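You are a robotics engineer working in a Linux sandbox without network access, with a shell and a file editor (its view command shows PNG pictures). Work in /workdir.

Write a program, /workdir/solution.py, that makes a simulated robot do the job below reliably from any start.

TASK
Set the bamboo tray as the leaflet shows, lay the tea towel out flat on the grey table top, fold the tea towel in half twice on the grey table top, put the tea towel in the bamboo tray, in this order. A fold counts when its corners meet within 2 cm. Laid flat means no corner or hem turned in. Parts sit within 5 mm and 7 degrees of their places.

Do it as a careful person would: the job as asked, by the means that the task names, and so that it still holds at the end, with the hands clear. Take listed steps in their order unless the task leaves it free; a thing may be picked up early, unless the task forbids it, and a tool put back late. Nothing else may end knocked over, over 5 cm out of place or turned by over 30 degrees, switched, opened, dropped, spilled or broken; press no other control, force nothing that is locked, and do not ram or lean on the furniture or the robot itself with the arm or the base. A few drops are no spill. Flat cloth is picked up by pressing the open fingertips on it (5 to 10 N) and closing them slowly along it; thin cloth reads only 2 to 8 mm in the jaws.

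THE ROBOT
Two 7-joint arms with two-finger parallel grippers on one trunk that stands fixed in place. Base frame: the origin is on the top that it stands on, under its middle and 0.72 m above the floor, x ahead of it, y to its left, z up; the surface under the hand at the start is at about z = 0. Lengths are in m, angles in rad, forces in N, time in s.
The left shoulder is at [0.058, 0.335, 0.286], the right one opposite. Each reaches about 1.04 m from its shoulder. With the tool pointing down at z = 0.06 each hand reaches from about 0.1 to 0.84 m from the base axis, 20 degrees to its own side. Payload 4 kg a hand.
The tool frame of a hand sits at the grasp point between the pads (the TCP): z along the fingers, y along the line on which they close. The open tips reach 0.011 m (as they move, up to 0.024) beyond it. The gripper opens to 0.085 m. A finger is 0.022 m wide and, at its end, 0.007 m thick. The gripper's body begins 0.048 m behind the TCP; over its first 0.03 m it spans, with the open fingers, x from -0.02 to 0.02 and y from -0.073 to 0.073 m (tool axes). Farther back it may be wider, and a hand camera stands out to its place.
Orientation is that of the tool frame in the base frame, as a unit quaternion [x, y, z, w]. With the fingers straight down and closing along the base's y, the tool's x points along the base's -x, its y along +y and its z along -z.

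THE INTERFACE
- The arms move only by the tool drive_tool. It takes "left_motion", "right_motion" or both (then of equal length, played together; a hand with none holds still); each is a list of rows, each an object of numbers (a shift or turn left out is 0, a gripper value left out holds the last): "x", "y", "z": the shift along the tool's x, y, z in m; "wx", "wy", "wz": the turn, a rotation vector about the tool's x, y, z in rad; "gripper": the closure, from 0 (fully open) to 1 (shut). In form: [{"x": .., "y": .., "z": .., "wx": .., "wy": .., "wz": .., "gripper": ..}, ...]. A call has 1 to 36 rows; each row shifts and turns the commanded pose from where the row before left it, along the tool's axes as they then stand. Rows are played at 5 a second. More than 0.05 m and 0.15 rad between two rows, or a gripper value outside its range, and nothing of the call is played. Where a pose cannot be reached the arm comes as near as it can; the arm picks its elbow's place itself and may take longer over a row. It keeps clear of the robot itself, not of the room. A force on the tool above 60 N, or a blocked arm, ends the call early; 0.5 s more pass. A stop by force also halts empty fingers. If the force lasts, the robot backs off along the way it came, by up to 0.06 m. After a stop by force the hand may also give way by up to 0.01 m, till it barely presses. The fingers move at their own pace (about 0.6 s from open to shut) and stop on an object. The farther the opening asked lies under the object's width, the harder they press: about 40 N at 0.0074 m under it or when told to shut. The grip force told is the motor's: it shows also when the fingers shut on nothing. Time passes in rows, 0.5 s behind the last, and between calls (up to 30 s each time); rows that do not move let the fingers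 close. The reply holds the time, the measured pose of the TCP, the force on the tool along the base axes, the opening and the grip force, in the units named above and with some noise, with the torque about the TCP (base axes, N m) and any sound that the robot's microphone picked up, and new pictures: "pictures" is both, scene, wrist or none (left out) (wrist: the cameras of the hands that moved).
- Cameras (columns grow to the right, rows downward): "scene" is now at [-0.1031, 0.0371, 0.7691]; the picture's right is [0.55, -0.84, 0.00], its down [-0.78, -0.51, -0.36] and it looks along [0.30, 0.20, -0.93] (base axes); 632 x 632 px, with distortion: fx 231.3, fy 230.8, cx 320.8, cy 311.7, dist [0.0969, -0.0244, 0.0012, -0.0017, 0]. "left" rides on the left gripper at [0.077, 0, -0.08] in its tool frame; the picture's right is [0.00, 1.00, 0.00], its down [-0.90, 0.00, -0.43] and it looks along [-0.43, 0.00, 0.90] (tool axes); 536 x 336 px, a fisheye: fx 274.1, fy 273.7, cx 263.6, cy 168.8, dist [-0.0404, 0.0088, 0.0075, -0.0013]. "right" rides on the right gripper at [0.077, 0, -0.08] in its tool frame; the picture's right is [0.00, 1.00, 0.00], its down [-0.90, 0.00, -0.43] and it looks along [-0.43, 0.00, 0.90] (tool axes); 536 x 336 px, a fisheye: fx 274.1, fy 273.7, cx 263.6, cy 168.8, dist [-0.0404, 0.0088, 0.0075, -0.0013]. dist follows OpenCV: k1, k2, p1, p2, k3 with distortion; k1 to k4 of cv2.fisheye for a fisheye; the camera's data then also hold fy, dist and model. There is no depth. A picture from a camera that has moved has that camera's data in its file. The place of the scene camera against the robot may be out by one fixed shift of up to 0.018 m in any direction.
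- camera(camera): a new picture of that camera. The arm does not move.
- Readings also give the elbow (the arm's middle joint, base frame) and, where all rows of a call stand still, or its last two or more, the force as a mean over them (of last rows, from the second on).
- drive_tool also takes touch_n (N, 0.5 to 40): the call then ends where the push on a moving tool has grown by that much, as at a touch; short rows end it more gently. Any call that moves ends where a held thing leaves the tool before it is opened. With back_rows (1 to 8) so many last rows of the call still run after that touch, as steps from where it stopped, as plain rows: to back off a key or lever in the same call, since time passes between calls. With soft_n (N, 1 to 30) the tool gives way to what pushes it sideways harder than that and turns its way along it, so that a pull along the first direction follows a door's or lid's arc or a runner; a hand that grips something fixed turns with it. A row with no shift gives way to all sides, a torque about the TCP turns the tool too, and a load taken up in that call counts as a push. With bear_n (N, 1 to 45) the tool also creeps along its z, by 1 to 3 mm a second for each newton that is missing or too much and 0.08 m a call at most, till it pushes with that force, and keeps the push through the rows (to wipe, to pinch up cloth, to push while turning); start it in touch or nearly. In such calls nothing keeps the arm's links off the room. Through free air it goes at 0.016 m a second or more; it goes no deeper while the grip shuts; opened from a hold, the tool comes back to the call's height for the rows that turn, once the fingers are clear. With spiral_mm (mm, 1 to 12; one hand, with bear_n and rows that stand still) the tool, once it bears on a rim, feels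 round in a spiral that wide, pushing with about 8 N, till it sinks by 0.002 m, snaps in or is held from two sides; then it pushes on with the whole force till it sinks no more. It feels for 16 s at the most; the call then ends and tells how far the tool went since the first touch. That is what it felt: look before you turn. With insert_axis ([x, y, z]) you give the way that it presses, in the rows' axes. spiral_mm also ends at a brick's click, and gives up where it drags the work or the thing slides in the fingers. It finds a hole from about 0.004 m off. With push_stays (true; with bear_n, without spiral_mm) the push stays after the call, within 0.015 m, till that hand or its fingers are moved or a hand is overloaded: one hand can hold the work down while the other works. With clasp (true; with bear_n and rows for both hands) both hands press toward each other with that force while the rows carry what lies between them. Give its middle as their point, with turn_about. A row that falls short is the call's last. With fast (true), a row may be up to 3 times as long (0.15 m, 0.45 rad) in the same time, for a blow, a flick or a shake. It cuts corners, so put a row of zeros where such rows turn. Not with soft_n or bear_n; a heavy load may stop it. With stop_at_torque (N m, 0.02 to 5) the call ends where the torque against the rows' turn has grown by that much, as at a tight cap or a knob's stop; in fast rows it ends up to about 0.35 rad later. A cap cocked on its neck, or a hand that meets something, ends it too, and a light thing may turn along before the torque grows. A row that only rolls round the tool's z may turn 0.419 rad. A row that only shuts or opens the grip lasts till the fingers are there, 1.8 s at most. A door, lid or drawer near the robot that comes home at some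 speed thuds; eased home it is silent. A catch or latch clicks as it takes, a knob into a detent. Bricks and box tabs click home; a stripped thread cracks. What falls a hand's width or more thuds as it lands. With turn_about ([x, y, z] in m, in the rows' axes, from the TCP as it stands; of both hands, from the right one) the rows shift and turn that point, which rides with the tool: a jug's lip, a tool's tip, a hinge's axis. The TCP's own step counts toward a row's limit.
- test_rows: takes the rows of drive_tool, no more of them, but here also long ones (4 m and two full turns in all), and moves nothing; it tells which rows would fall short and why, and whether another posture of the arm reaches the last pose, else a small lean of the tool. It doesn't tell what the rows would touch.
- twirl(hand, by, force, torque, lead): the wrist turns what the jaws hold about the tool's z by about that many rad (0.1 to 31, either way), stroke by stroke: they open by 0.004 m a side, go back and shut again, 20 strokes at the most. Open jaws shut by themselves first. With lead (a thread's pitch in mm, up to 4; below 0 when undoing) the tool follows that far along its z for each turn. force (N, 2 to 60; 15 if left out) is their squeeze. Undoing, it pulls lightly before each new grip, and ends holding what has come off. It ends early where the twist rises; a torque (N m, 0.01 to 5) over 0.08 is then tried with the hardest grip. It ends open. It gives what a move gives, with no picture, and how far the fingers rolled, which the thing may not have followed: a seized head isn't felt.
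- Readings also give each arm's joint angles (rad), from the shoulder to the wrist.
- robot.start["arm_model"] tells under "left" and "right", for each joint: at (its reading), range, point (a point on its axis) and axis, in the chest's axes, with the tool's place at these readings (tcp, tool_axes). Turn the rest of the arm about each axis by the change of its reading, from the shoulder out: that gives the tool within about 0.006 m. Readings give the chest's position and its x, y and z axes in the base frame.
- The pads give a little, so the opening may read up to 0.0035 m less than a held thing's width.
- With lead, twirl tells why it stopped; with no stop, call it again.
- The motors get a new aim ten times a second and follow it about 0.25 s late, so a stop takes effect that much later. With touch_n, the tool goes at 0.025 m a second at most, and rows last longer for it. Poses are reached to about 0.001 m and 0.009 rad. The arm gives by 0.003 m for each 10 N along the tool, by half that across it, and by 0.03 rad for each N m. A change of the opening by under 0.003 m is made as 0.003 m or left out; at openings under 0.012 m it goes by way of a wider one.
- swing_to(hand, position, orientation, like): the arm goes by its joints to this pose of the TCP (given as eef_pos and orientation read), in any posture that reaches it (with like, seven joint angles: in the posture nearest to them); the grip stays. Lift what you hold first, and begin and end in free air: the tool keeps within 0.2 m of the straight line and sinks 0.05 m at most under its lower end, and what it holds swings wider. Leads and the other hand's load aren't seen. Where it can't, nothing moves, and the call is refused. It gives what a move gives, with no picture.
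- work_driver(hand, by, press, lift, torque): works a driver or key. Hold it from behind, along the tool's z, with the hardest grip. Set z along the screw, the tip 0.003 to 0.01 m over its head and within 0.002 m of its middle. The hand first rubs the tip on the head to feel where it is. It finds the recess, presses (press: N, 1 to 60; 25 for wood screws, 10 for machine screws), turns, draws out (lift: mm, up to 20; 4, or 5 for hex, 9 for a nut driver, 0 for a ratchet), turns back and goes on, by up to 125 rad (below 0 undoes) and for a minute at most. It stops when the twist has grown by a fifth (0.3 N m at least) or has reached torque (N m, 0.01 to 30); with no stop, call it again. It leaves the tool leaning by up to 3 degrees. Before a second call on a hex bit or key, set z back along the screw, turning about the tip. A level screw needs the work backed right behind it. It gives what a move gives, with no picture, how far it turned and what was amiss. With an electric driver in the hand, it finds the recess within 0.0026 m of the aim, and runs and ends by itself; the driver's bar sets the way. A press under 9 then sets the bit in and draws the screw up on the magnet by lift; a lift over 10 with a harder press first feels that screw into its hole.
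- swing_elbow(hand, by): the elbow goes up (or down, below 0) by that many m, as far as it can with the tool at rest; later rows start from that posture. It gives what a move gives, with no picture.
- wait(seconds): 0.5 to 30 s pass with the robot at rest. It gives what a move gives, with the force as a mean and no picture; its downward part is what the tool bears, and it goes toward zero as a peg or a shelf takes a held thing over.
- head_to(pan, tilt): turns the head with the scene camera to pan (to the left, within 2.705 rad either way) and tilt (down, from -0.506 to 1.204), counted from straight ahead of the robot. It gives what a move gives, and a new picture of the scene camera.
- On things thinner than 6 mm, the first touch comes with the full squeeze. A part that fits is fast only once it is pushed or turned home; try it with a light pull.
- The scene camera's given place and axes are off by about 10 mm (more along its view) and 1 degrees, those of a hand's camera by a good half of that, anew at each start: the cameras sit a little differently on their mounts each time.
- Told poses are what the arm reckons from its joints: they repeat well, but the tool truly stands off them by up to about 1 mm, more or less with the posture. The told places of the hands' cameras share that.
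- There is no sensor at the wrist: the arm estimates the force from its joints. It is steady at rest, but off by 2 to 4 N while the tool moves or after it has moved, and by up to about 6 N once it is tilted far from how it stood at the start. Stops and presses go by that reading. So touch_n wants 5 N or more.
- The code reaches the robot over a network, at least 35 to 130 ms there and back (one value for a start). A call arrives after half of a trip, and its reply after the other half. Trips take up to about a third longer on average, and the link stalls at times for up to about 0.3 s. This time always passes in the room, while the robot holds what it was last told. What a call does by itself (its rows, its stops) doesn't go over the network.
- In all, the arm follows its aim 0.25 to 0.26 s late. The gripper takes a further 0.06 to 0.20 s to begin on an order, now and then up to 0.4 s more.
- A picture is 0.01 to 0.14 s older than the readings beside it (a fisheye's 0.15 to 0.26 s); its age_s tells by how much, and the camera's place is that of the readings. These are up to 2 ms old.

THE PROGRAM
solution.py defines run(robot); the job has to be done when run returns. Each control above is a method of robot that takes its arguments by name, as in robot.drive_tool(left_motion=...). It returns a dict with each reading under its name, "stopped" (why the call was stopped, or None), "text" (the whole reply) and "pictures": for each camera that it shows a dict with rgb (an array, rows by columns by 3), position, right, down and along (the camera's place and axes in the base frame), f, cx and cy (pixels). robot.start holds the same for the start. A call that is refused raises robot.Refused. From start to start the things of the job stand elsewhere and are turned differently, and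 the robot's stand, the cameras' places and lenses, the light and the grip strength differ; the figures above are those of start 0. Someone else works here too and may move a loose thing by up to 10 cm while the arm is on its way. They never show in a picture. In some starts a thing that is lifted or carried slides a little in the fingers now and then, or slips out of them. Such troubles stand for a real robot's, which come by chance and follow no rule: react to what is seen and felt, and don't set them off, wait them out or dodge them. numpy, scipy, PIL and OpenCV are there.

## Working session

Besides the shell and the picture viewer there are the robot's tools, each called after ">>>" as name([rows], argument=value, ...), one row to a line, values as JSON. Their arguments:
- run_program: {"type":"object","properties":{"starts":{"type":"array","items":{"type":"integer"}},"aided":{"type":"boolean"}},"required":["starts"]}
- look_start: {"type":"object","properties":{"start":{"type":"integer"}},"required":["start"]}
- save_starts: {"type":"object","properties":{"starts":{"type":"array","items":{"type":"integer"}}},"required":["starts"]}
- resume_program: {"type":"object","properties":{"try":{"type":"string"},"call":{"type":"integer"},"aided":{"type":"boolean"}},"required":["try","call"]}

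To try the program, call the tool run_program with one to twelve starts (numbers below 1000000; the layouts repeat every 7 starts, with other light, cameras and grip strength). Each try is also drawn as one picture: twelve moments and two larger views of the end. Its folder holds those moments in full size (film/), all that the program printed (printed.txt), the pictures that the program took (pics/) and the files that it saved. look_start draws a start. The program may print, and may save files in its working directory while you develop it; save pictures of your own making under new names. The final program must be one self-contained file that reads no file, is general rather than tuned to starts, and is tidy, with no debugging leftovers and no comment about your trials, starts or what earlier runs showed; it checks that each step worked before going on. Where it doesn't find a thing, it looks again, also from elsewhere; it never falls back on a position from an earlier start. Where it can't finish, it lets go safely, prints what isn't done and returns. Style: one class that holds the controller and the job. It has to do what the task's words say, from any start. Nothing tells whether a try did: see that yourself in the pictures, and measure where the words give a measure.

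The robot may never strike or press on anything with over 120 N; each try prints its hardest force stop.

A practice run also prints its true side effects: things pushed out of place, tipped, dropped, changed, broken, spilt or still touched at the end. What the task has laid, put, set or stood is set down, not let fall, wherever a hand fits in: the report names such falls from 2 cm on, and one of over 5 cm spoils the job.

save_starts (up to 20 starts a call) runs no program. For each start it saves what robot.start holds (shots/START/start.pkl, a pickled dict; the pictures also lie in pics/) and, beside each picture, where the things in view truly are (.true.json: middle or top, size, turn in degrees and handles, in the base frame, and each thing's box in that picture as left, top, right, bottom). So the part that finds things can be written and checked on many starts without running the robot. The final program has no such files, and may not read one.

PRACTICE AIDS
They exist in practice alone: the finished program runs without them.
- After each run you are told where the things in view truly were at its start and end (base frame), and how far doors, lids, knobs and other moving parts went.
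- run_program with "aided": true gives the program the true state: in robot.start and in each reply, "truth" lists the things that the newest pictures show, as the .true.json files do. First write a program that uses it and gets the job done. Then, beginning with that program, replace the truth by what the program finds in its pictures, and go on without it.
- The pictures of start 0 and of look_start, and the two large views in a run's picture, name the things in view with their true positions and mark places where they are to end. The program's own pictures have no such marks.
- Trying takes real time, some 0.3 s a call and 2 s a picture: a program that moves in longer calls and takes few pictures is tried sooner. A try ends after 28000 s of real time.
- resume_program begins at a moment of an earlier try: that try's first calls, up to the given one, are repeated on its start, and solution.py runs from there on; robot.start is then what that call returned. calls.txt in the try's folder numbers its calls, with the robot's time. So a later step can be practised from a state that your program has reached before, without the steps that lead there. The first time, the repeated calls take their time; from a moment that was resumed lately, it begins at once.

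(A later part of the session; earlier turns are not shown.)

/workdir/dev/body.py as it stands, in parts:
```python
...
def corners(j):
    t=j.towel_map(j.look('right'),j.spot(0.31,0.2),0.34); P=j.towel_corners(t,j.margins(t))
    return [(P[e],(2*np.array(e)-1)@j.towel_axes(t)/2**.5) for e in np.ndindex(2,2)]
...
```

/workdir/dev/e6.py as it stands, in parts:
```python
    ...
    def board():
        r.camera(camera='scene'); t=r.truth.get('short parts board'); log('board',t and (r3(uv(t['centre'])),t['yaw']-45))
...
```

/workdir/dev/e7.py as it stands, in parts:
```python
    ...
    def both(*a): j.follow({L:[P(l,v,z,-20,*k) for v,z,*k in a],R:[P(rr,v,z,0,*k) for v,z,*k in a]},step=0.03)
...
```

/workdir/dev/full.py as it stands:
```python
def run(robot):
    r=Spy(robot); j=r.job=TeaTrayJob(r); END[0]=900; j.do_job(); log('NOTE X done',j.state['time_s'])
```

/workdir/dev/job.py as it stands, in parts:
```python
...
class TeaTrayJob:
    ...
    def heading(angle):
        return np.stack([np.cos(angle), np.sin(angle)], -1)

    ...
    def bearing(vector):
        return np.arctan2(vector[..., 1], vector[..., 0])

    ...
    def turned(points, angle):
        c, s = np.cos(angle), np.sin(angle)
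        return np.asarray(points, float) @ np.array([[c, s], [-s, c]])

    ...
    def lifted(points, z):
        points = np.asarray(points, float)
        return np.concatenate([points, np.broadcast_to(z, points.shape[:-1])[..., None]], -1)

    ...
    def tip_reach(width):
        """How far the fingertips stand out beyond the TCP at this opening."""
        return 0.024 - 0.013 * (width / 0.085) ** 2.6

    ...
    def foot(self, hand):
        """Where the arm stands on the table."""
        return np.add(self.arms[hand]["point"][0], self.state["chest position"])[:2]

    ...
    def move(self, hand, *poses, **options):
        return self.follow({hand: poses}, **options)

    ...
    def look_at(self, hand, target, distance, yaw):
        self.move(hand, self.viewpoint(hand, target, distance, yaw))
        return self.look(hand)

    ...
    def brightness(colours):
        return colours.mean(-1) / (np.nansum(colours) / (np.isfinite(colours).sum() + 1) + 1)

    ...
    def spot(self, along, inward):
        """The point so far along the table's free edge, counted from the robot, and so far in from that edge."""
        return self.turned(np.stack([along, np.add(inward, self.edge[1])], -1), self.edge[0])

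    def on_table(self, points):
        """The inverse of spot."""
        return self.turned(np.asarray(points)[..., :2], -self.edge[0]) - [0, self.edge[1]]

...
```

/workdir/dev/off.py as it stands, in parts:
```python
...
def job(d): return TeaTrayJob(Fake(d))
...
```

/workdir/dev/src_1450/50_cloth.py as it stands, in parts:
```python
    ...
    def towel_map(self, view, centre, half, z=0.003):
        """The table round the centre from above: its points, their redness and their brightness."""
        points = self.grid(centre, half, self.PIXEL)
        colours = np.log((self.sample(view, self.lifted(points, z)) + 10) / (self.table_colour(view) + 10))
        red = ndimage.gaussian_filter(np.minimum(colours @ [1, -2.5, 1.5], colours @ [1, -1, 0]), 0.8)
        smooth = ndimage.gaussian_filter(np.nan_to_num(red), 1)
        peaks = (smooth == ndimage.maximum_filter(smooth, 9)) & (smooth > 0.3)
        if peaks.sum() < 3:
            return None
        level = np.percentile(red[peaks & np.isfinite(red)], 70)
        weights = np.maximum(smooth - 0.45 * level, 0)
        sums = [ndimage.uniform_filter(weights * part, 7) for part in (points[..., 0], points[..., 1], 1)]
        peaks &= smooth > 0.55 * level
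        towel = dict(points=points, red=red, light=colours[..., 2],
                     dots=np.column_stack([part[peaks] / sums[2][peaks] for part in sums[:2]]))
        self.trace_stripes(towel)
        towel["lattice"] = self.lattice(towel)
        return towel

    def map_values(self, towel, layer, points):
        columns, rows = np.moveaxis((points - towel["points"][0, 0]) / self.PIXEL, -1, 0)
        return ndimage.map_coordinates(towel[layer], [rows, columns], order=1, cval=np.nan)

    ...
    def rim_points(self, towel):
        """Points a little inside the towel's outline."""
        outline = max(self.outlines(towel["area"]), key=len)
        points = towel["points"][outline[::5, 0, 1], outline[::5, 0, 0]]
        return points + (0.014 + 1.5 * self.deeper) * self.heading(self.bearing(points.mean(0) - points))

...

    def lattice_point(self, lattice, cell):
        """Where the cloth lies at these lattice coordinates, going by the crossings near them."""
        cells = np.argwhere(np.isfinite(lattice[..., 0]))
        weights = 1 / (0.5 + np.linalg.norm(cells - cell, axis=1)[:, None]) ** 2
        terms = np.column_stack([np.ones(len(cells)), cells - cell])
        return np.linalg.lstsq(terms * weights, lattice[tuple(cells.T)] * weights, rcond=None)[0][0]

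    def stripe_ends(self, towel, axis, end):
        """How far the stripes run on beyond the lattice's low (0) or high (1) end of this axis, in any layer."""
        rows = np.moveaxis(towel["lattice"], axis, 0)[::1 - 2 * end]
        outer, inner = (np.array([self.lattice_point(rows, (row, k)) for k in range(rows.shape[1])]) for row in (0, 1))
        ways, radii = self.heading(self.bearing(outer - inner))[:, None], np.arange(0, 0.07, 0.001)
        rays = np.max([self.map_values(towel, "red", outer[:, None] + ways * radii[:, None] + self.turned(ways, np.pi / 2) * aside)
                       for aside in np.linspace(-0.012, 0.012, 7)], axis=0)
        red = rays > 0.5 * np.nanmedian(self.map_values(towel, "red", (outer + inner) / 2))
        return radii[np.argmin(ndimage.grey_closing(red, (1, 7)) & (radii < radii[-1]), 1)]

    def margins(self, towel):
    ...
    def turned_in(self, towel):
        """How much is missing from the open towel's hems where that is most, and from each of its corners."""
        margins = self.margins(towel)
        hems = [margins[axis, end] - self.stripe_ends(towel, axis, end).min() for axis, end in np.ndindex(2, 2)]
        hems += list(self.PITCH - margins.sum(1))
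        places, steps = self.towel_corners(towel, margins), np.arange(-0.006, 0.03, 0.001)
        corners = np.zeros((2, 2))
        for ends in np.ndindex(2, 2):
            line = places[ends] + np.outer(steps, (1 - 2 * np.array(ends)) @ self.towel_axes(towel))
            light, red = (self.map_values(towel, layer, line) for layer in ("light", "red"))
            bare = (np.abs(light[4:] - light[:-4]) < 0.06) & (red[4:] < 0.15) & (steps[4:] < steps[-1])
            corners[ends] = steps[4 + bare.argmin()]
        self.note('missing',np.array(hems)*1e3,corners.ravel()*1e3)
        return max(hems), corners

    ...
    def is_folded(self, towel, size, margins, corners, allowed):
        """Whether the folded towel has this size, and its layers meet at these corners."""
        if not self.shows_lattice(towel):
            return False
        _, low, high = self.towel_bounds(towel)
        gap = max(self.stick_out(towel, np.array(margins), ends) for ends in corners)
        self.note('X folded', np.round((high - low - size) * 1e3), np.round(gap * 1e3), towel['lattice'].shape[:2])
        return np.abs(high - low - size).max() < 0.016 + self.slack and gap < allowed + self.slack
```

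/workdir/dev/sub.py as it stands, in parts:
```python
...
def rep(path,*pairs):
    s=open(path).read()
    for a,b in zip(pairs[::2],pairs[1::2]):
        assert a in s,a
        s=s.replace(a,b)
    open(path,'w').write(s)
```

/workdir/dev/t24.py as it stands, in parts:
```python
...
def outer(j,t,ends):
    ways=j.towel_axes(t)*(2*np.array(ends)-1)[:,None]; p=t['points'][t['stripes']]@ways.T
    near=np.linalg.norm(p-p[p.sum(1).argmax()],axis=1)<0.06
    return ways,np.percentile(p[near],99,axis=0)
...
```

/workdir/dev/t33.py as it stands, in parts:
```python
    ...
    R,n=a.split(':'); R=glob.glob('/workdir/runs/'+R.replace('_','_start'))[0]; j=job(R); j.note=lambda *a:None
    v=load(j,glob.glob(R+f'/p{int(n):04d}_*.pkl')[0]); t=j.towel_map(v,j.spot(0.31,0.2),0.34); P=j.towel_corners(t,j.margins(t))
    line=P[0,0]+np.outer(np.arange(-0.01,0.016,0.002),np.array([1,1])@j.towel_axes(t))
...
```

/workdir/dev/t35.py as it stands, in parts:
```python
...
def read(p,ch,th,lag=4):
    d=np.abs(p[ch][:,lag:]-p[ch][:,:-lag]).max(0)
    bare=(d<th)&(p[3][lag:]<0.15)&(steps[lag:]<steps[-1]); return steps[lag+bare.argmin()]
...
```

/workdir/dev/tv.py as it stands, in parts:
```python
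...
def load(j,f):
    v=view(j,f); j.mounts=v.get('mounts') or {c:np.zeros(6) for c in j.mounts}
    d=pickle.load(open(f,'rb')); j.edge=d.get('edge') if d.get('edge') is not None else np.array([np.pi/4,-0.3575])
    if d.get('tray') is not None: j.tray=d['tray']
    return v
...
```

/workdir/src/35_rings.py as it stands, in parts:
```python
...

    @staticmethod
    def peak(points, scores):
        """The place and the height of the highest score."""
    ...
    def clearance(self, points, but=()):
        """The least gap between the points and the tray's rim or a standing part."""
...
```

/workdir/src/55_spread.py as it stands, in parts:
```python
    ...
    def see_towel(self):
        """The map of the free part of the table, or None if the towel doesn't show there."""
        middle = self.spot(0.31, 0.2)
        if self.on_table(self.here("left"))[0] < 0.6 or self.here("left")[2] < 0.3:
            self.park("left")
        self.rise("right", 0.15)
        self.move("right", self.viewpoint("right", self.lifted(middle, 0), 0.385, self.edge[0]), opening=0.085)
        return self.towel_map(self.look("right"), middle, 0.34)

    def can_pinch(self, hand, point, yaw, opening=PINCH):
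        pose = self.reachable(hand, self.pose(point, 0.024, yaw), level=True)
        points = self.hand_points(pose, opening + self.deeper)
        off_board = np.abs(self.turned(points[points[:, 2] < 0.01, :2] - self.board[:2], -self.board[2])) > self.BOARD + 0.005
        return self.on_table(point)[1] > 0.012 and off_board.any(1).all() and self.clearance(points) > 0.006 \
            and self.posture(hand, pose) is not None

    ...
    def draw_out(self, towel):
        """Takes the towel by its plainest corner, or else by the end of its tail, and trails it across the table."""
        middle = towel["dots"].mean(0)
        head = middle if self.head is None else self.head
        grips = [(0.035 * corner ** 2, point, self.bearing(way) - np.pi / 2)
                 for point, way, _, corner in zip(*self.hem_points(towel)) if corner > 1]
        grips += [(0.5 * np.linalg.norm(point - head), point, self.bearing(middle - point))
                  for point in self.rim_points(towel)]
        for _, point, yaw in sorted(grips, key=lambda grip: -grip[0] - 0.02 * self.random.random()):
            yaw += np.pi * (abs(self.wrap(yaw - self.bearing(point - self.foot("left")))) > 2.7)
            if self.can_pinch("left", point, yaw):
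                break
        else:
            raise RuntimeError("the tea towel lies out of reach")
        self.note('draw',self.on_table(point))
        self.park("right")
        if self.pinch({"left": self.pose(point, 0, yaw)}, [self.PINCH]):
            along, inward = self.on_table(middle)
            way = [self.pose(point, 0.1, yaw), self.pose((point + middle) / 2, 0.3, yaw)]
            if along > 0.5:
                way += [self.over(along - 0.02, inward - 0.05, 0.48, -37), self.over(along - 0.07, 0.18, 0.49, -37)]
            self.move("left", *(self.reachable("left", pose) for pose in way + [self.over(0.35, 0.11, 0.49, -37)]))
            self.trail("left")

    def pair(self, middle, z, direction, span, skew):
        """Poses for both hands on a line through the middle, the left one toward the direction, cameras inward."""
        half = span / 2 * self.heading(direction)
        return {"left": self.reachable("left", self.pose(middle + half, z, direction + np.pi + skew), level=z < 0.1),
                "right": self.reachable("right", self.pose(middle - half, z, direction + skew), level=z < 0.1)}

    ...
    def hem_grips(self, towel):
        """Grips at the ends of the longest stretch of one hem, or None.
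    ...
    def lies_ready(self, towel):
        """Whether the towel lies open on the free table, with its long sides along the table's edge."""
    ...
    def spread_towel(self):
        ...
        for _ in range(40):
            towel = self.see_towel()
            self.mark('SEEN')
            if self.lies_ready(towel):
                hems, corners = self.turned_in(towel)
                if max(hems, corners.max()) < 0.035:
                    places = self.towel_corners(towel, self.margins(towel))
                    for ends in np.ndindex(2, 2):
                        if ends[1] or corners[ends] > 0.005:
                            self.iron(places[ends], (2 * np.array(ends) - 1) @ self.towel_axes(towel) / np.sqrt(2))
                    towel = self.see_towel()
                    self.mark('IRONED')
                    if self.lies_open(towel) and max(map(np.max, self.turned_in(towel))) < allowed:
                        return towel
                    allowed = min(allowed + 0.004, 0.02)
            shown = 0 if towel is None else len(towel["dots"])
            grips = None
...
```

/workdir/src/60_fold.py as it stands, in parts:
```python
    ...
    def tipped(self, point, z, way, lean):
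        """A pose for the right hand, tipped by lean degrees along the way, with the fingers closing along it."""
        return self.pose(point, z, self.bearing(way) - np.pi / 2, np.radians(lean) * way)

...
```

```bash
cd /workdir; cat > /tmp/e.py <<'E'
import sys; sys.path.insert(0,'dev')
from sub import *
rep('src/50_cloth.py',
'towel = dict(points=points, red=red, light=colours[..., 2],','towel = dict(points=points, red=red, warm=colours[..., 0], cold=colours[..., 2],',
'its points, their redness and their brightness."""','its points, their redness and their two shades."""',
'''        rays = np.max([self.map_values(towel, "red", outer[:, None] + ways * radii[:, None] + self.turned(ways, np.pi / 2) * aside)
                       for aside in np.linspace(-0.012, 0.012, 7)], axis=0)
''','''        lines, side = outer[:, None] + ways * radii[:, None], self.turned(ways, np.pi / 2)
        rays = np.max([self.map_values(towel, "red", lines + by * side) for by in np.linspace(-0.012, 0.012, 7)], 0)
''',
'''        return radii[np.argmin(ndimage.grey_closing(red, (1, 7)) & (radii < radii[-1]), 1)]
''','''        ends = np.argmin(ndimage.grey_closing(red, (1, 7)) & (radii < radii[-1]), 1)
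        seen = np.isfinite(rays[np.arange(len(ends)), ends])
        return radii[ends[seen] if seen.any() else ends]
''',
'''            light, red = (self.map_values(towel, layer, line) for layer in ("light", "red"))
            bare = (np.abs(light[4:] - light[:-4]) < 0.06) & (red[4:] < 0.15) & (steps[4:] < steps[-1])
            corners[ends] = steps[4 + bare.argmin()]
''','''            shades = np.array([self.map_values(towel, layer, line) for layer in ("warm", "cold")])
            rim = (np.abs(shades[:, 4:] - shades[:, :-4]).max(0) > 0.055) & (self.on_table(line[:-4])[:, 1] > 0.002)
            cloth = rim | (self.map_values(towel, "red", line[4:]) > 0.15) | (steps[4:] == steps[-1])
            corners[ends] = steps[4 + cloth.argmax()]
''',
'< 0.016 + self.slack and','< 0.018 + self.slack and')
rep('src/55_spread.py','middle = self.spot(0.31, 0.2)','middle = self.spot(0.297, 0.2)',
'corners[ends] > 0.005','corners[ends] > 0.0045',
'''        grips = [(0.035 * corner ** 2, point, self.bearing(way) - np.pi / 2)
''','''        grips = [(0.035 * corner ** 2 + 0.03 * way @ self.heading(self.edge[0]), point, self.bearing(way) - np.pi / 2)
''')
E
python3 /tmp/e.py; ./mk.sh dev/full.py; cat dev/t32.py; python3 dev/t32.py 2>&1 | tail -30
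```

```text
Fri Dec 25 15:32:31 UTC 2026
import sys,re; sys.path.insert(0,'/workdir/dev')
from tv import *
for R in sorted(glob.glob('/workdir/runs/0[67][0-9]_start*')):
    if R.split('/')[-1][:3] not in sys.argv[1:]: continue
    L=open(R+'/log.txt').read().split('\n'); I=[i for i,l in enumerate(L) if l.startswith('NOTE draw')]
    if not I: continue
    i=I[0]; n=int([l for l in L[:i] if ' camera left' in l][-1].split()[0]); q=[l for l in L[i:i+12] if 'bear_n' in l][0]
    j=job(R); j.note=lambda *a:None; v=load(j,glob.glob(R+f'/p{n:04d}_*.pkl')[0]); t=j.towel_map(v,j.spot(0.89,0.4),0.3); P,W,H,C=j.hem_points(t)
    opts=' '.join('%.0f/%d/%d'%(np.degrees(j.wrap(j.bearing(w)-j.edge[0])),c,(H==h).sum()) for p,w,h,c in zip(P,W,H,C) if c>1)
    seq=[re.sub(r'NOTE (X )?','',l)[:11] for l in L[i:] if re.match(r'NOTE X (shut|open)',l)][:6]
    print(R[-12:].replace('start',''),L[i][10:],'q7',q.split('q[')[1].split(']')[0].split(',')[-1],'|',opts,'| first open at step',next((k for k,s in enumerate(seq) if 'open' in s),None))
```

```bash
cd /workdir; awk 'length>120 && !/self\.note/ {print FILENAME":"FNR": "$0}' src/*.py; cat > /tmp/un.py <<'E'
import re,ast
s=open('/workdir/dev/job.py').read()
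for n in re.findall(r'def (\w+)',s)+re.findall(r'\b([A-Z_]{3,})\b',s):
    if len(re.findall(r'\b'+n+r'\b',s))<2: print('unused',n)
for f in ast.walk(ast.parse(s)):
    if isinstance(f,ast.FunctionDef):
        st={n.id for n in ast.walk(f) if isinstance(n,ast.Name) and isinstance(n.ctx,ast.Store)}|{a.arg for a in f.args.args}
        ld={n.id for n in ast.walk(f) if isinstance(n,ast.Name) and isinstance(n.ctx,ast.Load)}
        if st-ld-{'_'}: print(f.name,st-ld-{'_'})
E
python3 /tmp/un.py
```

```text
src/35_rings.py:10:         ring = sum(np.exp(-0.5 * ((np.linalg.norm(offsets, axis=-1) - radius) / (0.8 * pitch)) ** 2) for radius in radii)
src/35_rings.py:166:             return np.r_[foot[:2] + np.clip(seat - foot, -0.001, 0.001)[:2], foot[2] + self.PARTS[part["into"]]["height"]]
src/40_board.py:29:             start, end = (self.pose(place[:2] + 0.07 * self.heading(place[2]), 0, place[2]) for place in (self.board, goal))
src/55_spread.py:28:         off_board = np.abs(self.turned(points[points[:, 2] < 0.01, :2] - self.board[:2], -self.board[2])) > self.BOARD + 0.005
src/55_spread.py:107:             return np.r_[self.lifted(anchor, z) + (width / 2 + 0.0035) * sideways - self.tip_reach(width) * down, pose[3:]]
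src/55_spread.py:179:             if span > 0.19 and self.on_table(left)[0] > 0.28 and np.all(np.abs(self.on_table([left, right]) - [0.285, 0.225]) < 0.22) and all(
src/55_spread.py:209:         """Grips at two opposite corners, or None unless the towel's outline is long enough to reach from one to the other."""
src/55_spread.py:210:         options = [(np.linalg.norm(first - second), first, second) for first, second in combinations(self.rim_points(towel), 2)]
src/60_fold.py:103:         self.move("right", *(self.tipped(start + part * (goal - start), z, lengthwise, lean) for part, z, lean in way), step=0.02)
src/80_job.py:25:         views = [self.look_at("right", self.lifted(self.spot(along, 0.08), 0), 0.22, self.edge[0] + 1.5) for along in (0.2, 0.4)]
unused __init__
unused do_job
unused TCP
unused INTER_LINEAR
unused RETR_EXTERNAL
unused CHAIN_APPROX_NONE
unused NOTE
unused SEEN
unused IRONED
unused TURNED
unused FLAT
unused STOWED
unused CAL
lattice_point {'self'}
```

```bash
cd /workdir; cat > /tmp/e.py <<'E'
import sys; sys.path.insert(0,'dev')
from sub import *
rep('src/35_rings.py',
'''        ring = sum(np.exp(-0.5 * ((np.linalg.norm(offsets, axis=-1) - radius) / (0.8 * pitch)) ** 2) for radius in radii)
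''','''        distances = np.linalg.norm(offsets, axis=-1)
        ring = sum(np.exp(-0.5 * ((distances - radius) / (0.8 * pitch)) ** 2) for radius in radii)
''',
'''            return np.r_[foot[:2] + np.clip(seat - foot, -0.001, 0.001)[:2], foot[2] + self.PARTS[part["into"]]["height"]]
''','''            return foot + np.r_[np.clip(seat - foot, -0.001, 0.001)[:2], self.PARTS[part["into"]]["height"]]
''')
rep('src/40_board.py','''            start, end = (self.pose(place[:2] + 0.07 * self.heading(place[2]), 0, place[2]) for place in (self.board, goal))
''','''            start, end = (self.pose(place[:2] + 0.07 * self.heading(place[2]), 0, place[2])
                          for place in (self.board, goal))
''')
rep('src/50_cloth.py','''    def lattice_point(self, lattice, cell):''','''    @staticmethod
    def lattice_point(lattice, cell):''')
rep('src/55_spread.py',
'''        off_board = np.abs(self.turned(points[points[:, 2] < 0.01, :2] - self.board[:2], -self.board[2])) > self.BOARD + 0.005
        return self.on_table(point)[1] > 0.012 and off_board.any(1).all() and self.clearance(points) > 0.006 \\
''','''        tips = self.turned(points[points[:, 2] < 0.01, :2] - self.board[:2], -self.board[2])
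        off_board = (np.abs(tips) > self.BOARD + 0.005).any(1).all()
        return self.on_table(point)[1] > 0.012 and off_board and self.clearance(points) > 0.006 \\
''',
'''            return np.r_[self.lifted(anchor, z) + (width / 2 + 0.0035) * sideways - self.tip_reach(width) * down, pose[3:]]
''','''            pose[:3] = self.lifted(anchor, z) + (width / 2 + 0.0035) * sideways - self.tip_reach(width) * down
            return pose
''',
'''            if span > 0.19 and self.on_table(left)[0] > 0.28 and np.all(np.abs(self.on_table([left, right]) - [0.285, 0.225]) < 0.22) and all(
                    self.can_pinch(hand, pose[:2], pose[3])
                    for hand, pose in self.pair(middle, 0.024, direction, span, skew).items()):
''','''            places = self.on_table([left, right])
            if span < 0.19 or places[0, 0] < 0.28 or np.abs(places - [0.285, 0.225]).max() > 0.22:
                continue
            poses = self.pair(middle, 0.024, direction, span, skew)
            if all(self.can_pinch(hand, pose[:2], pose[3]) for hand, pose in poses.items()):
''',
'''        """Grips at two opposite corners, or None unless the towel's outline is long enough to reach from one to the other."""
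        options = [(np.linalg.norm(first - second), first, second) for first, second in combinations(self.rim_points(towel), 2)]
''','''        """Grips at two opposite corners, or None unless the towel's outline is long enough to hold both."""
        options = [(np.linalg.norm(first - second), first, second)
                   for first, second in combinations(self.rim_points(towel), 2)]
''')
rep('src/60_fold.py','''        self.move("right", *(self.tipped(start + part * (goal - start), z, lengthwise, lean) for part, z, lean in way), step=0.02)
''','''        poses = (self.tipped(start + part * (goal - start), z, lengthwise, lean) for part, z, lean in way)
        self.move("right", *poses, step=0.02)
''')
rep('src/80_job.py','''        views = [self.look_at("right", self.lifted(self.spot(along, 0.08), 0), 0.22, self.edge[0] + 1.5) for along in (0.2, 0.4)]
''','''        views = [self.look_at("right", self.lifted(self.spot(along, 0.08), 0), 0.22, self.edge[0] + 1.5)
                 for along in (0.2, 0.4)]
''')
E
python3 /tmp/e.py; sed -i 's/END\[0\]=900/END[0]=1250/' dev/full.py; ./mk.sh dev/full.py;  awk 'length>120 && !/self\.note/ {print FILENAME":"FNR": "$0}' src/*.py
cat > dev/t39.py <<'E'
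import sys,re; sys.path.insert(0,'/workdir/dev')
from tv import *
for a in sys.argv[1:]:
    R,n=a.split(':'); R=glob.glob('/workdir/runs/'+R.replace('_','_start'))[0]; j=job(R); j.note=lambda *a:None
    v=load(j,glob.glob(R+f'/p{int(n):04d}_*.pkl')[0]); t=j.towel_map(v,j.spot(0.297,0.2),0.34); j.board=np.r_[j.spot(-0.01,0.125),j.edge[0]]
    h,c=j.turned_in(t); print(a,round(h*1e3),np.round(c.ravel()*1e3),j.lies_ready(t),j.hem_grips(t))
E
python3 dev/t39.py 077_155:417 077_147:307 077_147:348 070_135:320 077_154:326 077_148:344; rm -rf dev/src_1540; cp -r src dev/src_1540
```

```text
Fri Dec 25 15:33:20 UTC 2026
077_155:417 2 [ 8. -1.  4.  2.] True (array([0.24912029, 0.15500421]), np.float64(0.8111075971157464), np.float64(0.31713641686236443), np.float64(0.0))
077_147:307 8 [ 0.  3. -2.  2.] True (array([0.39160324, 0.05672951]), np.float64(0.9328164208078276), np.float64(0.3193321453123173), np.float64(0.0))
077_147:348 3 [ 3. -1.  4.  1.] True (array([0.2525697 , 0.17769164]), np.float64(0.7744479061231253), np.float64(0.3216232525323405), np.float64(0.0))
070_135:320 16 [ 1. -1. 12. -2.] False (array([0.29557991, 0.17289662]), np.float64(0.6757729852931438), np.float64(0.2772987236564108), np.float64(0.0))
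077_154:326 1 [ 0.  0. -2.  3.] False (array([0.20778438, 0.20773177]), np.float64(0.9164768590051322), np.float64(0.3121392343645514), np.float64(0.0))
077_148:344 2 [ 0.  1.  6. -2.] True (array([ 0.42600482, -0.00716608]), np.float64(0.7796631242538115), np.float64(0.31678984723100545), np.float64(0.0))
```

>>> run_program(starts=[158,159,160,161,162,163,164,165,166,167,168,169], aided=true)

```text
start 158: the program ran to its end; ended at 676 s after 371 calls; force stops 0; side effects: none; picture: runs/078_start158/film.png
truly, at the start (base frame, m): brewing cup middle [0.408, 0.124, 0.037], turned 40.0 degrees; steel infuser middle [0.286, 0.02, 0.032], turned 40.0 degrees; china lid middle [0.408, 0.016, 0.021], turned 40.0 degrees; tasting bowl middle [0.339, -0.042, 0.027], turned 40.0 degrees; sample jar middle [0.471, 0.065, 0.032], turned 40.0 degrees; sand timer middle [0.344, 0.076, 0.042], turned 40.0 degrees; tea towel middle [0.588, 0.655, 0.017], its own corners [[0.648, 0.542, 0.001], [0.746, 0.611, 0.001], [0.558, 0.821, 0.001], [0.446, 0.727, 0.001]], 43% lying open; grey table top top [0.235, 0.289, 0.0], turned -135.0 degrees; bamboo tray top [0.589, 0.309, 0.006], turned 45.0 degrees; short parts board middle [0.373, 0.041, 0.003], turned 40.0 degrees; bamboo tray middle [0.56, 0.338, 0.012], turned 45.0 degrees; tasting leaflet middle [0.189, 0.62, 0.133], turned 41.0 degrees
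truly, at the end (base frame, m): brewing cup middle [0.413, 0.354, 0.037], turned 69.0 degrees; steel infuser middle [0.412, 0.354, 0.052], turned 95.0 degrees; china lid middle [0.413, 0.354, 0.086], turned 70.0 degrees; tasting bowl middle [0.47, 0.409, 0.027], turned 72.0 degrees; sample jar middle [0.517, 0.459, 0.032], turned 70.0 degrees; sand timer middle [0.555, 0.495, 0.042], turned 69.0 degrees; tea towel middle [0.583, 0.311, 0.011], its own corners [[0.559, 0.209, 0.015], [0.561, 0.204, 0.01], [0.557, 0.202, 0.009], [0.557, 0.21, 0.007]], 28% lying open; grey table top top [0.235, 0.289, 0.0], turned -135.0 degrees; bamboo tray top [0.589, 0.309, 0.006], turned 45.0 degrees; bamboo tray middle [0.56, 0.338, 0.012], turned 45.0 degrees; tasting leaflet middle [0.189, 0.62, 0.133], turned 41.0 degrees

start 159: the program ran to its end; ended at 706 s after 371 calls; force stops 0; side effects: none; picture: runs/078_start159/film.png
truly, at the start (base frame, m): brewing cup middle [0.388, 0.118, 0.037], turned 35.0 degrees; steel infuser middle [0.258, 0.025, 0.032], turned 35.0 degrees; china lid middle [0.379, 0.01, 0.021], turned 35.0 degrees; tasting bowl middle [0.306, -0.042, 0.027], turned 35.0 degrees; sample jar middle [0.446, 0.054, 0.032], turned 35.0 degrees; sand timer middle [0.32, 0.075, 0.042], turned 35.0 degrees; tea towel middle [0.589, 0.655, 0.017], its own corners [[0.648, 0.542, 0.001], [0.747, 0.611, 0.001], [0.558, 0.821, 0.001], [0.446, 0.727, 0.001]], 43% lying open; grey table top top [0.235, 0.288, 0.0], turned -135.0 degrees; bamboo tray top [0.589, 0.309, 0.006], turned 45.0 degrees; short parts board middle [0.346, 0.039, 0.003], turned 35.0 degrees; tasting leaflet middle [0.224, 0.575, 0.133], turned 53.0 degrees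; bamboo tray middle [0.56, 0.338, 0.012], turned 45.0 degrees
truly, at the end (base frame, m): brewing cup middle [0.414, 0.354, 0.037], turned 64.0 degrees; steel infuser middle [0.413, 0.353, 0.052], turned 84.0 degrees; china lid middle [0.414, 0.354, 0.086], turned 64.0 degrees; tasting bowl middle [0.469, 0.409, 0.027], turned 65.0 degrees; sample jar middle [0.517, 0.458, 0.032], turned 64.0 degrees; sand timer middle [0.555, 0.495, 0.042], turned 64.0 degrees; tea towel middle [0.581, 0.308, 0.011], its own corners [[0.559, 0.204, 0.016], [0.557, 0.203, 0.01], [0.551, 0.201, 0.009], [0.554, 0.206, 0.007]], 28% lying open; grey table top top [0.235, 0.288, 0.0], turned -135.0 degrees; bamboo tray top [0.589, 0.309, 0.006], turned 45.0 degrees; bamboo tray middle [0.56, 0.338, 0.012], turned 45.0 degrees; tasting leaflet middle [0.224, 0.575, 0.133], turned 53.0 degrees

start 160: the program ran to its end; ended at 782 s after 411 calls; force stops 0; side effects: none; picture: runs/078_start160/film.png
truly, at the start (base frame, m): brewing cup middle [0.402, 0.113, 0.037], turned 34.0 degrees; steel infuser middle [0.27, 0.023, 0.032], turned 34.0 degrees; china lid middle [0.391, 0.006, 0.021], turned 34.0 degrees; tasting bowl middle [0.316, -0.045, 0.027], turned 34.0 degrees; sample jar middle [0.458, 0.048, 0.032], turned 34.0 degrees; sand timer middle [0.333, 0.072, 0.042], turned 34.0 degrees; tea towel middle [0.589, 0.655, 0.017], its own corners [[0.648, 0.542, 0.001], [0.747, 0.611, 0.001], [0.558, 0.821, 0.001], [0.446, 0.727, 0.001]], 43% lying open; grey table top top [0.235, 0.288, 0.0], turned -135.0 degrees; bamboo tray top [0.589, 0.309, 0.006], turned 45.0 degrees; short parts board middle [0.359, 0.035, 0.003], turned 34.0 degrees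; tasting leaflet middle [0.207, 0.612, 0.133], turned 45.0 degrees; bamboo tray middle [0.56, 0.338, 0.012], turned 45.0 degrees
truly, at the end (base frame, m): brewing cup middle [0.414, 0.353, 0.037], turned 59.0 degrees; steel infuser middle [0.414, 0.353, 0.052], turned 82.0 degrees; china lid middle [0.414, 0.353, 0.086], turned 63.0 degrees; tasting bowl middle [0.468, 0.409, 0.027], turned 63.0 degrees; sample jar middle [0.517, 0.457, 0.032], turned 83.0 degrees; sand timer middle [0.554, 0.494, 0.042], turned 63.0 degrees; tea towel middle [0.578, 0.304, 0.013], its own corners [[0.556, 0.201, 0.013], [0.555, 0.199, 0.011], [0.553, 0.195, 0.009], [0.549, 0.204, 0.007]], 27% lying open; grey table top top [0.235, 0.288, 0.0], turned -135.0 degrees; bamboo tray top [0.588, 0.309, 0.006], turned 45.0 degrees; bamboo tray middle [0.559, 0.338, 0.012], turned 45.0 degrees; tasting leaflet middle [0.207, 0.612, 0.133], turned 45.0 degrees

start 161: the program ran to its end; ended at 674 s after 371 calls; force stops 0; side effects: none; picture: runs/078_start161/film.png
truly, at the start (base frame, m): brewing cup middle [0.418, 0.117, 0.037], turned 32.0 degrees; steel infuser middle [0.283, 0.031, 0.032], turned 32.0 degrees; china lid middle [0.403, 0.01, 0.021], turned 32.0 degrees; tasting bowl middle [0.327, -0.038, 0.027], turned 32.0 degrees; sample jar middle [0.472, 0.051, 0.032], turned 32.0 degrees; sand timer middle [0.348, 0.079, 0.042], turned 32.0 degrees; tea towel middle [0.588, 0.655, 0.017], its own corners [[0.648, 0.542, 0.001], [0.746, 0.611, 0.001], [0.558, 0.821, 0.001], [0.446, 0.727, 0.001]], 43% lying open; grey table top top [0.235, 0.289, 0.0], turned -135.0 degrees; bamboo tray top [0.589, 0.309, 0.006], turned 45.0 degrees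; tasting leaflet middle [0.189, 0.602, 0.133], turned 45.0 degrees; short parts board middle [0.372, 0.041, 0.003], turned 32.0 degrees; bamboo tray middle [0.56, 0.338, 0.012], turned 45.0 degrees
truly, at the end (base frame, m): brewing cup middle [0.413, 0.354, 0.037], turned 61.0 degrees; steel infuser middle [0.413, 0.354, 0.052], turned 91.0 degrees; china lid middle [0.414, 0.354, 0.086], turned 61.0 degrees; tasting bowl middle [0.468, 0.41, 0.027], turned 62.0 degrees; sample jar middle [0.517, 0.458, 0.032], turned 60.0 degrees; sand timer middle [0.554, 0.496, 0.042], turned 61.0 degrees; tea towel middle [0.577, 0.31, 0.012], its own corners [[0.555, 0.205, 0.012], [0.552, 0.206, 0.011], [0.552, 0.204, 0.009], [0.55, 0.212, 0.007]], 27% lying open; grey table top top [0.235, 0.289, 0.0], turned -135.0 degrees; bamboo tray top [0.589, 0.309, 0.006], turned 45.0 degrees; bamboo tray middle [0.56, 0.338, 0.012], turned 45.0 degrees; tasting leaflet middle [0.189, 0.602, 0.133], turned 45.0 degrees

start 162: the program ran to its end; ended at 711 s after 371 calls; force stops 0; side effects: none; picture: runs/078_start162/film.png
truly, at the start (base frame, m): brewing cup middle [0.396, 0.122, 0.037], turned 40.0 degrees; steel infuser middle [0.274, 0.019, 0.032], turned 40.0 degrees; china lid middle [0.396, 0.014, 0.021], turned 40.0 degrees; tasting bowl middle [0.327, -0.044, 0.027], turned 40.0 degrees; sample jar middle [0.459, 0.064, 0.032], turned 40.0 degrees; sand timer middle [0.332, 0.074, 0.042], turned 40.0 degrees; tea towel middle [0.588, 0.655, 0.017], its own corners [[0.648, 0.542, 0.001], [0.746, 0.611, 0.001], [0.558, 0.821, 0.001], [0.446, 0.727, 0.001]], 43% lying open; grey table top top [0.235, 0.289, 0.0], turned -135.0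 degrees; bamboo tray top [0.589, 0.309, 0.006], turned 45.0 degrees; tasting leaflet middle [0.227, 0.585, 0.133], turned 46.0 degrees; short parts board middle [0.361, 0.04, 0.003], turned 40.0 degrees; bamboo tray middle [0.56, 0.338, 0.012], turned 45.0 degrees
truly, at the end (base frame, m): brewing cup middle [0.413, 0.354, 0.037], turned 68.0 degrees; steel infuser middle [0.413, 0.354, 0.052], turned 97.0 degrees; china lid middle [0.414, 0.354, 0.086], turned 69.0 degrees; tasting bowl middle [0.469, 0.409, 0.027], turned 69.0 degrees; sample jar middle [0.517, 0.458, 0.032], turned 69.0 degrees; sand timer middle [0.555, 0.496, 0.042], turned 70.0 degrees; tea towel middle [0.582, 0.307, 0.011], its own corners [[0.567, 0.202, 0.015], [0.564, 0.201, 0.012], [0.563, 0.2, 0.008], [0.559, 0.205, 0.007]], 27% lying open; grey table top top [0.235, 0.289, 0.0], turned -135.0 degrees; bamboo tray top [0.589, 0.309, 0.006], turned 45.0 degrees; bamboo tray middle [0.56, 0.338, 0.012], turned 45.0 degrees; tasting leaflet middle [0.227, 0.585, 0.133], turned 46.0 degrees

start 163: the program ran to its end; ended at 771 s after 402 calls; force stops 0; side effects: none; picture: runs/078_start163/film.png
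truly, at the start (base frame, m): brewing cup middle [0.408, 0.128, 0.037], turned 36.0 degrees; steel infuser middle [0.279, 0.033, 0.032], turned 36.0 degrees; china lid middle [0.4, 0.02, 0.021], turned 36.0 degrees; tasting bowl middle [0.328, -0.033, 0.027], turned 36.0 degrees; sample jar middle [0.467, 0.065, 0.032], turned 36.0 degrees; sand timer middle [0.341, 0.084, 0.042], turned 36.0 degrees; tea towel middle [0.589, 0.655, 0.017], its own corners [[0.648, 0.542, 0.001], [0.747, 0.611, 0.001], [0.558, 0.821, 0.001], [0.446, 0.727, 0.001]], 43% lying open; grey table top top [0.235, 0.288, 0.0], turned -135.0 degrees; bamboo tray top [0.589, 0.309, 0.006], turned 45.0 degrees; short parts board middle [0.367, 0.048, 0.003], turned 36.0 degrees; tasting leaflet middle [0.219, 0.565, 0.133], turned 40.0 degrees; bamboo tray middle [0.56, 0.338, 0.012], turned 45.0 degrees
truly, at the end (base frame, m): brewing cup middle [0.413, 0.352, 0.037], turned 64.0 degrees; steel infuser middle [0.413, 0.351, 0.052], turned 85.0 degrees; china lid middle [0.414, 0.35, 0.086], turned 65.0 degrees; tasting bowl middle [0.47, 0.409, 0.027], turned 65.0 degrees; sample jar middle [0.517, 0.457, 0.032], turned 65.0 degrees; sand timer middle [0.555, 0.495, 0.042], turned 55.0 degrees; tea towel middle [0.577, 0.307, 0.011], its own corners [[0.558, 0.203, 0.012], [0.552, 0.203, 0.01], [0.544, 0.2, 0.008], [0.542, 0.208, 0.007]], 28% lying open; grey table top top [0.235, 0.288, 0.0], turned -135.0 degrees; bamboo tray top [0.589, 0.309, 0.006], turned 45.0 degrees; bamboo tray middle [0.56, 0.338, 0.012], turned 45.0 degrees; tasting leaflet middle [0.219, 0.565, 0.133], turned 40.0 degrees

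start 164: the program ran to its end; ended at 712 s after 371 calls; force stops 0; side effects: none; picture: runs/078_start164/film.png
truly, at the start (base frame, m): brewing cup middle [0.368, 0.116, 0.037], turned 48.0 degrees; steel infuser middle [0.261, -0.003, 0.032], turned 48.0 degrees; china lid middle [0.382, 0.009, 0.021], turned 48.0 degrees; tasting bowl middle [0.322, -0.058, 0.027], turned 48.0 degrees; sample jar middle [0.438, 0.066, 0.032], turned 48.0 degrees; sand timer middle [0.311, 0.06, 0.042], turned 48.0 degrees; tea towel middle [0.588, 0.655, 0.017], its own corners [[0.648, 0.542, 0.001], [0.746, 0.611, 0.001], [0.558, 0.821, 0.001], [0.446, 0.727, 0.001]], 43% lying open; grey table top top [0.235, 0.289, 0.0], turned -135.0 degrees; bamboo tray top [0.589, 0.309, 0.006], turned 45.0 degrees; short parts board middle [0.344, 0.03, 0.003], turned 48.0 degrees; tasting leaflet middle [0.204, 0.595, 0.133], turned 58.0 degrees; bamboo tray middle [0.56, 0.338, 0.012], turned 45.0 degrees
truly, at the end (base frame, m): brewing cup middle [0.414, 0.354, 0.037], turned 77.0 degrees; steel infuser middle [0.412, 0.354, 0.052], turned 87.0 degrees; china lid middle [0.412, 0.353, 0.086], turned 76.0 degrees; tasting bowl middle [0.47, 0.41, 0.027], turned 77.0 degrees; sample jar middle [0.518, 0.458, 0.032], turned 78.0 degrees; sand timer middle [0.554, 0.495, 0.042], turned 76.0 degrees; tea towel middle [0.579, 0.311, 0.011], its own corners [[0.56, 0.207, 0.018], [0.552, 0.207, 0.011], [0.553, 0.204, 0.01], [0.55, 0.211, 0.007]], 28% lying open; grey table top top [0.235, 0.289, 0.0], turned -135.0 degrees; bamboo tray top [0.589, 0.309, 0.006], turned 45.0 degrees; bamboo tray middle [0.56, 0.338, 0.012], turned 45.0 degrees; tasting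 leaflet middle [0.204, 0.595, 0.133], turned 58.0 degrees

start 165: the program ran to its end; ended at 761 s after 397 calls; force stops 0; side effects: none; picture: runs/078_start165/film.png
truly, at the start (base frame, m): brewing cup middle [0.408, 0.124, 0.037], turned 40.0 degrees; steel infuser middle [0.286, 0.02, 0.032], turned 40.0 degrees; china lid middle [0.408, 0.016, 0.021], turned 40.0 degrees; tasting bowl middle [0.339, -0.042, 0.027], turned 40.0 degrees; sample jar middle [0.471, 0.065, 0.032], turned 40.0 degrees; sand timer middle [0.344, 0.076, 0.042], turned 40.0 degrees; tea towel middle [0.588, 0.655, 0.017], its own corners [[0.648, 0.542, 0.001], [0.746, 0.611, 0.001], [0.558, 0.821, 0.001], [0.446, 0.727, 0.001]], 43% lying open; grey table top top [0.235, 0.289, 0.0], turned -135.0 degrees; bamboo tray top [0.589, 0.309, 0.006], turned 45.0 degrees; tasting leaflet middle [0.189, 0.62, 0.133], turned 41.0 degrees; short parts board middle [0.373, 0.041, 0.003], turned 40.0 degrees; bamboo tray middle [0.56, 0.338, 0.012], turned 45.0 degrees
truly, at the end (base frame, m): brewing cup middle [0.413, 0.354, 0.037], turned 69.0 degrees; steel infuser middle [0.412, 0.354, 0.052], turned 90.0 degrees; china lid middle [0.412, 0.353, 0.086], turned 69.0 degrees; tasting bowl middle [0.469, 0.411, 0.027], turned 70.0 degrees; sample jar middle [0.517, 0.459, 0.032], turned 68.0 degrees; sand timer middle [0.554, 0.495, 0.042], turned 69.0 degrees; tea towel middle [0.581, 0.303, 0.011], its own corners [[0.56, 0.195, 0.008], [0.561, 0.202, 0.007], [0.568, 0.2, 0.018], [0.565, 0.195, 0.01]], 27% lying open; grey table top top [0.235, 0.289, 0.0], turned -135.0 degrees; bamboo tray top [0.589, 0.309, 0.006], turned 45.0 degrees; bamboo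 tray middle [0.56, 0.338, 0.012], turned 45.0 degrees; tasting leaflet middle [0.189, 0.62, 0.133], turned 41.0 degrees

start 166: the program ran to its end; ended at 1481 s after 634 calls; force stops 0; side effects: none; picture: runs/078_start166/film.png
truly, at the start (base frame, m): brewing cup middle [0.388, 0.118, 0.037], turned 35.0 degrees; steel infuser middle [0.258, 0.025, 0.032], turned 35.0 degrees; china lid middle [0.379, 0.01, 0.021], turned 35.0 degrees; tasting bowl middle [0.306, -0.042, 0.027], turned 35.0 degrees; sample jar middle [0.446, 0.054, 0.032], turned 35.0 degrees; sand timer middle [0.32, 0.075, 0.042], turned 35.0 degrees; tea towel middle [0.588, 0.655, 0.017], its own corners [[0.648, 0.542, 0.001], [0.746, 0.611, 0.001], [0.558, 0.821, 0.001], [0.446, 0.727, 0.001]], 43% lying open; grey table top top [0.235, 0.289, 0.0], turned -135.0 degrees; bamboo tray top [0.589, 0.309, 0.006], turned 45.0 degrees; tasting leaflet middle [0.223, 0.575, 0.133], turned 53.0 degrees; short parts board middle [0.346, 0.039, 0.003], turned 35.0 degrees; bamboo tray middle [0.56, 0.338, 0.012], turned 45.0 degrees
truly, at the end (base frame, m): brewing cup middle [0.414, 0.351, 0.037], turned 63.0 degrees; steel infuser middle [0.415, 0.35, 0.052], turned 83.0 degrees; china lid middle [0.416, 0.349, 0.086], turned 64.0 degrees; tasting bowl middle [0.469, 0.407, 0.027], turned 66.0 degrees; sample jar middle [0.519, 0.455, 0.032], turned 63.0 degrees; sand timer middle [0.556, 0.492, 0.042], turned 64.0 degrees; tea towel middle [0.366, 0.168, 0.009], its own corners [[0.207, 0.048, 0.007], [0.41, 0.101, 0.021], [0.538, 0.175, 0.028], [0.357, 0.304, 0.007]], 58% lying open; grey table top top [0.235, 0.289, 0.0], turned -135.0 degrees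; bamboo tray top [0.59, 0.306, 0.006], turned 45.0 degrees; bamboo tray middle [0.561, 0.336, 0.012], turned 45.0 degrees; tasting leaflet middle [0.223, 0.575, 0.133], turned 53.0 degrees
Not done: the tea towel is not folded and in the tray (time).
Not done: the parts board is not back in its place (the parts board was not found).

start 167: the program ran to its end; ended at 741 s after 392 calls; force stops 0; side effects: none; picture: runs/078_start167/film.png
truly, at the start (base frame, m): brewing cup middle [0.402, 0.113, 0.037], turned 34.0 degrees; steel infuser middle [0.27, 0.023, 0.032], turned 34.0 degrees; china lid middle [0.391, 0.006, 0.021], turned 34.0 degrees; tasting bowl middle [0.316, -0.045, 0.027], turned 34.0 degrees; sample jar middle [0.458, 0.048, 0.032], turned 34.0 degrees; sand timer middle [0.333, 0.072, 0.042], turned 34.0 degrees; tea towel middle [0.588, 0.655, 0.017], its own corners [[0.648, 0.542, 0.001], [0.746, 0.611, 0.001], [0.558, 0.821, 0.001], [0.446, 0.727, 0.001]], 43% lying open; grey table top top [0.235, 0.289, 0.0], turned -135.0 degrees; bamboo tray top [0.589, 0.309, 0.006], turned 45.0 degrees; bamboo tray middle [0.56, 0.338, 0.012], turned 45.0 degrees; tasting leaflet middle [0.206, 0.612, 0.133], turned 45.0 degrees; short parts board middle [0.359, 0.035, 0.003], turned 34.0 degrees
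truly, at the end (base frame, m): brewing cup middle [0.414, 0.353, 0.037], turned 63.0 degrees; steel infuser middle [0.412, 0.352, 0.052], turned 78.0 degrees; china lid middle [0.413, 0.352, 0.086], turned 58.0 degrees; tasting bowl middle [0.47, 0.409, 0.027], turned 63.0 degrees; sample jar middle [0.518, 0.457, 0.032], turned 62.0 degrees; sand timer middle [0.554, 0.494, 0.042], turned 63.0 degrees; tea towel middle [0.58, 0.306, 0.011], its own corners [[0.564, 0.201, 0.014], [0.554, 0.201, 0.011], [0.554, 0.2, 0.009], [0.553, 0.205, 0.008]], 27% lying open; grey table top top [0.235, 0.289, 0.0], turned -135.0 degrees; bamboo tray top [0.589, 0.309, 0.006], turned 45.0 degrees; bamboo tray middle [0.56, 0.338, 0.012], turned 45.0 degrees; tasting leaflet middle [0.206, 0.612, 0.133], turned 45.0 degrees

start 168: the program ran to its end; ended at 680 s after 371 calls; force stops 0; side effects: none; picture: runs/078_start168/film.png
truly, at the start (base frame, m): brewing cup middle [0.418, 0.117, 0.037], turned 32.0 degrees; steel infuser middle [0.283, 0.031, 0.032], turned 32.0 degrees; china lid middle [0.403, 0.01, 0.021], turned 32.0 degrees; tasting bowl middle [0.327, -0.038, 0.027], turned 32.0 degrees; sample jar middle [0.472, 0.051, 0.032], turned 32.0 degrees; sand timer middle [0.348, 0.079, 0.042], turned 32.0 degrees; tea towel middle [0.588, 0.655, 0.017], its own corners [[0.648, 0.542, 0.001], [0.746, 0.611, 0.001], [0.558, 0.821, 0.001], [0.446, 0.727, 0.001]], 43% lying open; grey table top top [0.235, 0.289, 0.0], turned -135.0 degrees; bamboo tray top [0.589, 0.309, 0.006], turned 45.0 degrees; short parts board middle [0.372, 0.041, 0.003], turned 32.0 degrees; tasting leaflet middle [0.189, 0.602, 0.133], turned 45.0 degrees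; bamboo tray middle [0.56, 0.338, 0.012], turned 45.0 degrees
truly, at the end (base frame, m): brewing cup middle [0.414, 0.354, 0.037], turned 61.0 degrees; steel infuser middle [0.413, 0.353, 0.052], turned 91.0 degrees; china lid middle [0.412, 0.354, 0.086], turned 57.0 degrees; tasting bowl middle [0.468, 0.41, 0.027], turned 61.0 degrees; sample jar middle [0.517, 0.459, 0.032], turned 61.0 degrees; sand timer middle [0.555, 0.495, 0.042], turned 61.0 degrees; tea towel middle [0.579, 0.309, 0.011], its own corners [[0.567, 0.205, 0.015], [0.556, 0.204, 0.011], [0.555, 0.201, 0.01], [0.55, 0.208, 0.007]], 28% lying open; grey table top top [0.235, 0.289, 0.0], turned -135.0 degrees; bamboo tray top [0.589, 0.309, 0.006], turned 45.0 degrees; bamboo tray middle [0.56, 0.338, 0.012], turned 45.0 degrees; tasting leaflet middle [0.189, 0.602, 0.133], turned 45.0 degrees

start 169: the program ran to its end; ended at 711 s after 371 calls; force stops 0; side effects: none; picture: runs/078_start169/film.png
truly, at the start (base frame, m): brewing cup middle [0.396, 0.122, 0.037], turned 40.0 degrees; steel infuser middle [0.274, 0.019, 0.032], turned 40.0 degrees; china lid middle [0.396, 0.014, 0.021], turned 40.0 degrees; tasting bowl middle [0.327, -0.044, 0.027], turned 40.0 degrees; sample jar middle [0.459, 0.064, 0.032], turned 40.0 degrees; sand timer middle [0.332, 0.074, 0.042], turned 40.0 degrees; tea towel middle [0.588, 0.655, 0.017], its own corners [[0.648, 0.542, 0.001], [0.746, 0.611, 0.001], [0.558, 0.821, 0.001], [0.446, 0.727, 0.001]], 43% lying open; grey table top top [0.235, 0.289, 0.0], turned -135.0 degrees; bamboo tray top [0.589, 0.309, 0.006], turned 45.0 degrees; short parts board middle [0.361, 0.04, 0.003], turned 40.0 degrees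; tasting leaflet middle [0.227, 0.585, 0.133], turned 46.0 degrees; bamboo tray middle [0.56, 0.338, 0.012], turned 45.0 degrees
truly, at the end (base frame, m): brewing cup middle [0.414, 0.353, 0.037], turned 69.0 degrees; steel infuser middle [0.414, 0.354, 0.052], turned 90.0 degrees; china lid middle [0.415, 0.354, 0.086], turned 69.0 degrees; tasting bowl middle [0.469, 0.41, 0.027], turned 69.0 degrees; sample jar middle [0.518, 0.458, 0.032], turned 69.0 degrees; sand timer middle [0.555, 0.495, 0.042], turned 69.0 degrees; tea towel middle [0.576, 0.307, 0.011], its own corners [[0.559, 0.202, 0.013], [0.555, 0.203, 0.011], [0.552, 0.197, 0.009], [0.552, 0.204, 0.007]], 27% lying open; grey table top top [0.235, 0.289, 0.0], turned -135.0 degrees; bamboo tray top [0.589, 0.309, 0.006], turned 45.0 degrees; bamboo tray middle [0.56, 0.338, 0.012], turned 45.0 degrees; tasting leaflet middle [0.227, 0.585, 0.133], turned 46.0 degrees
```

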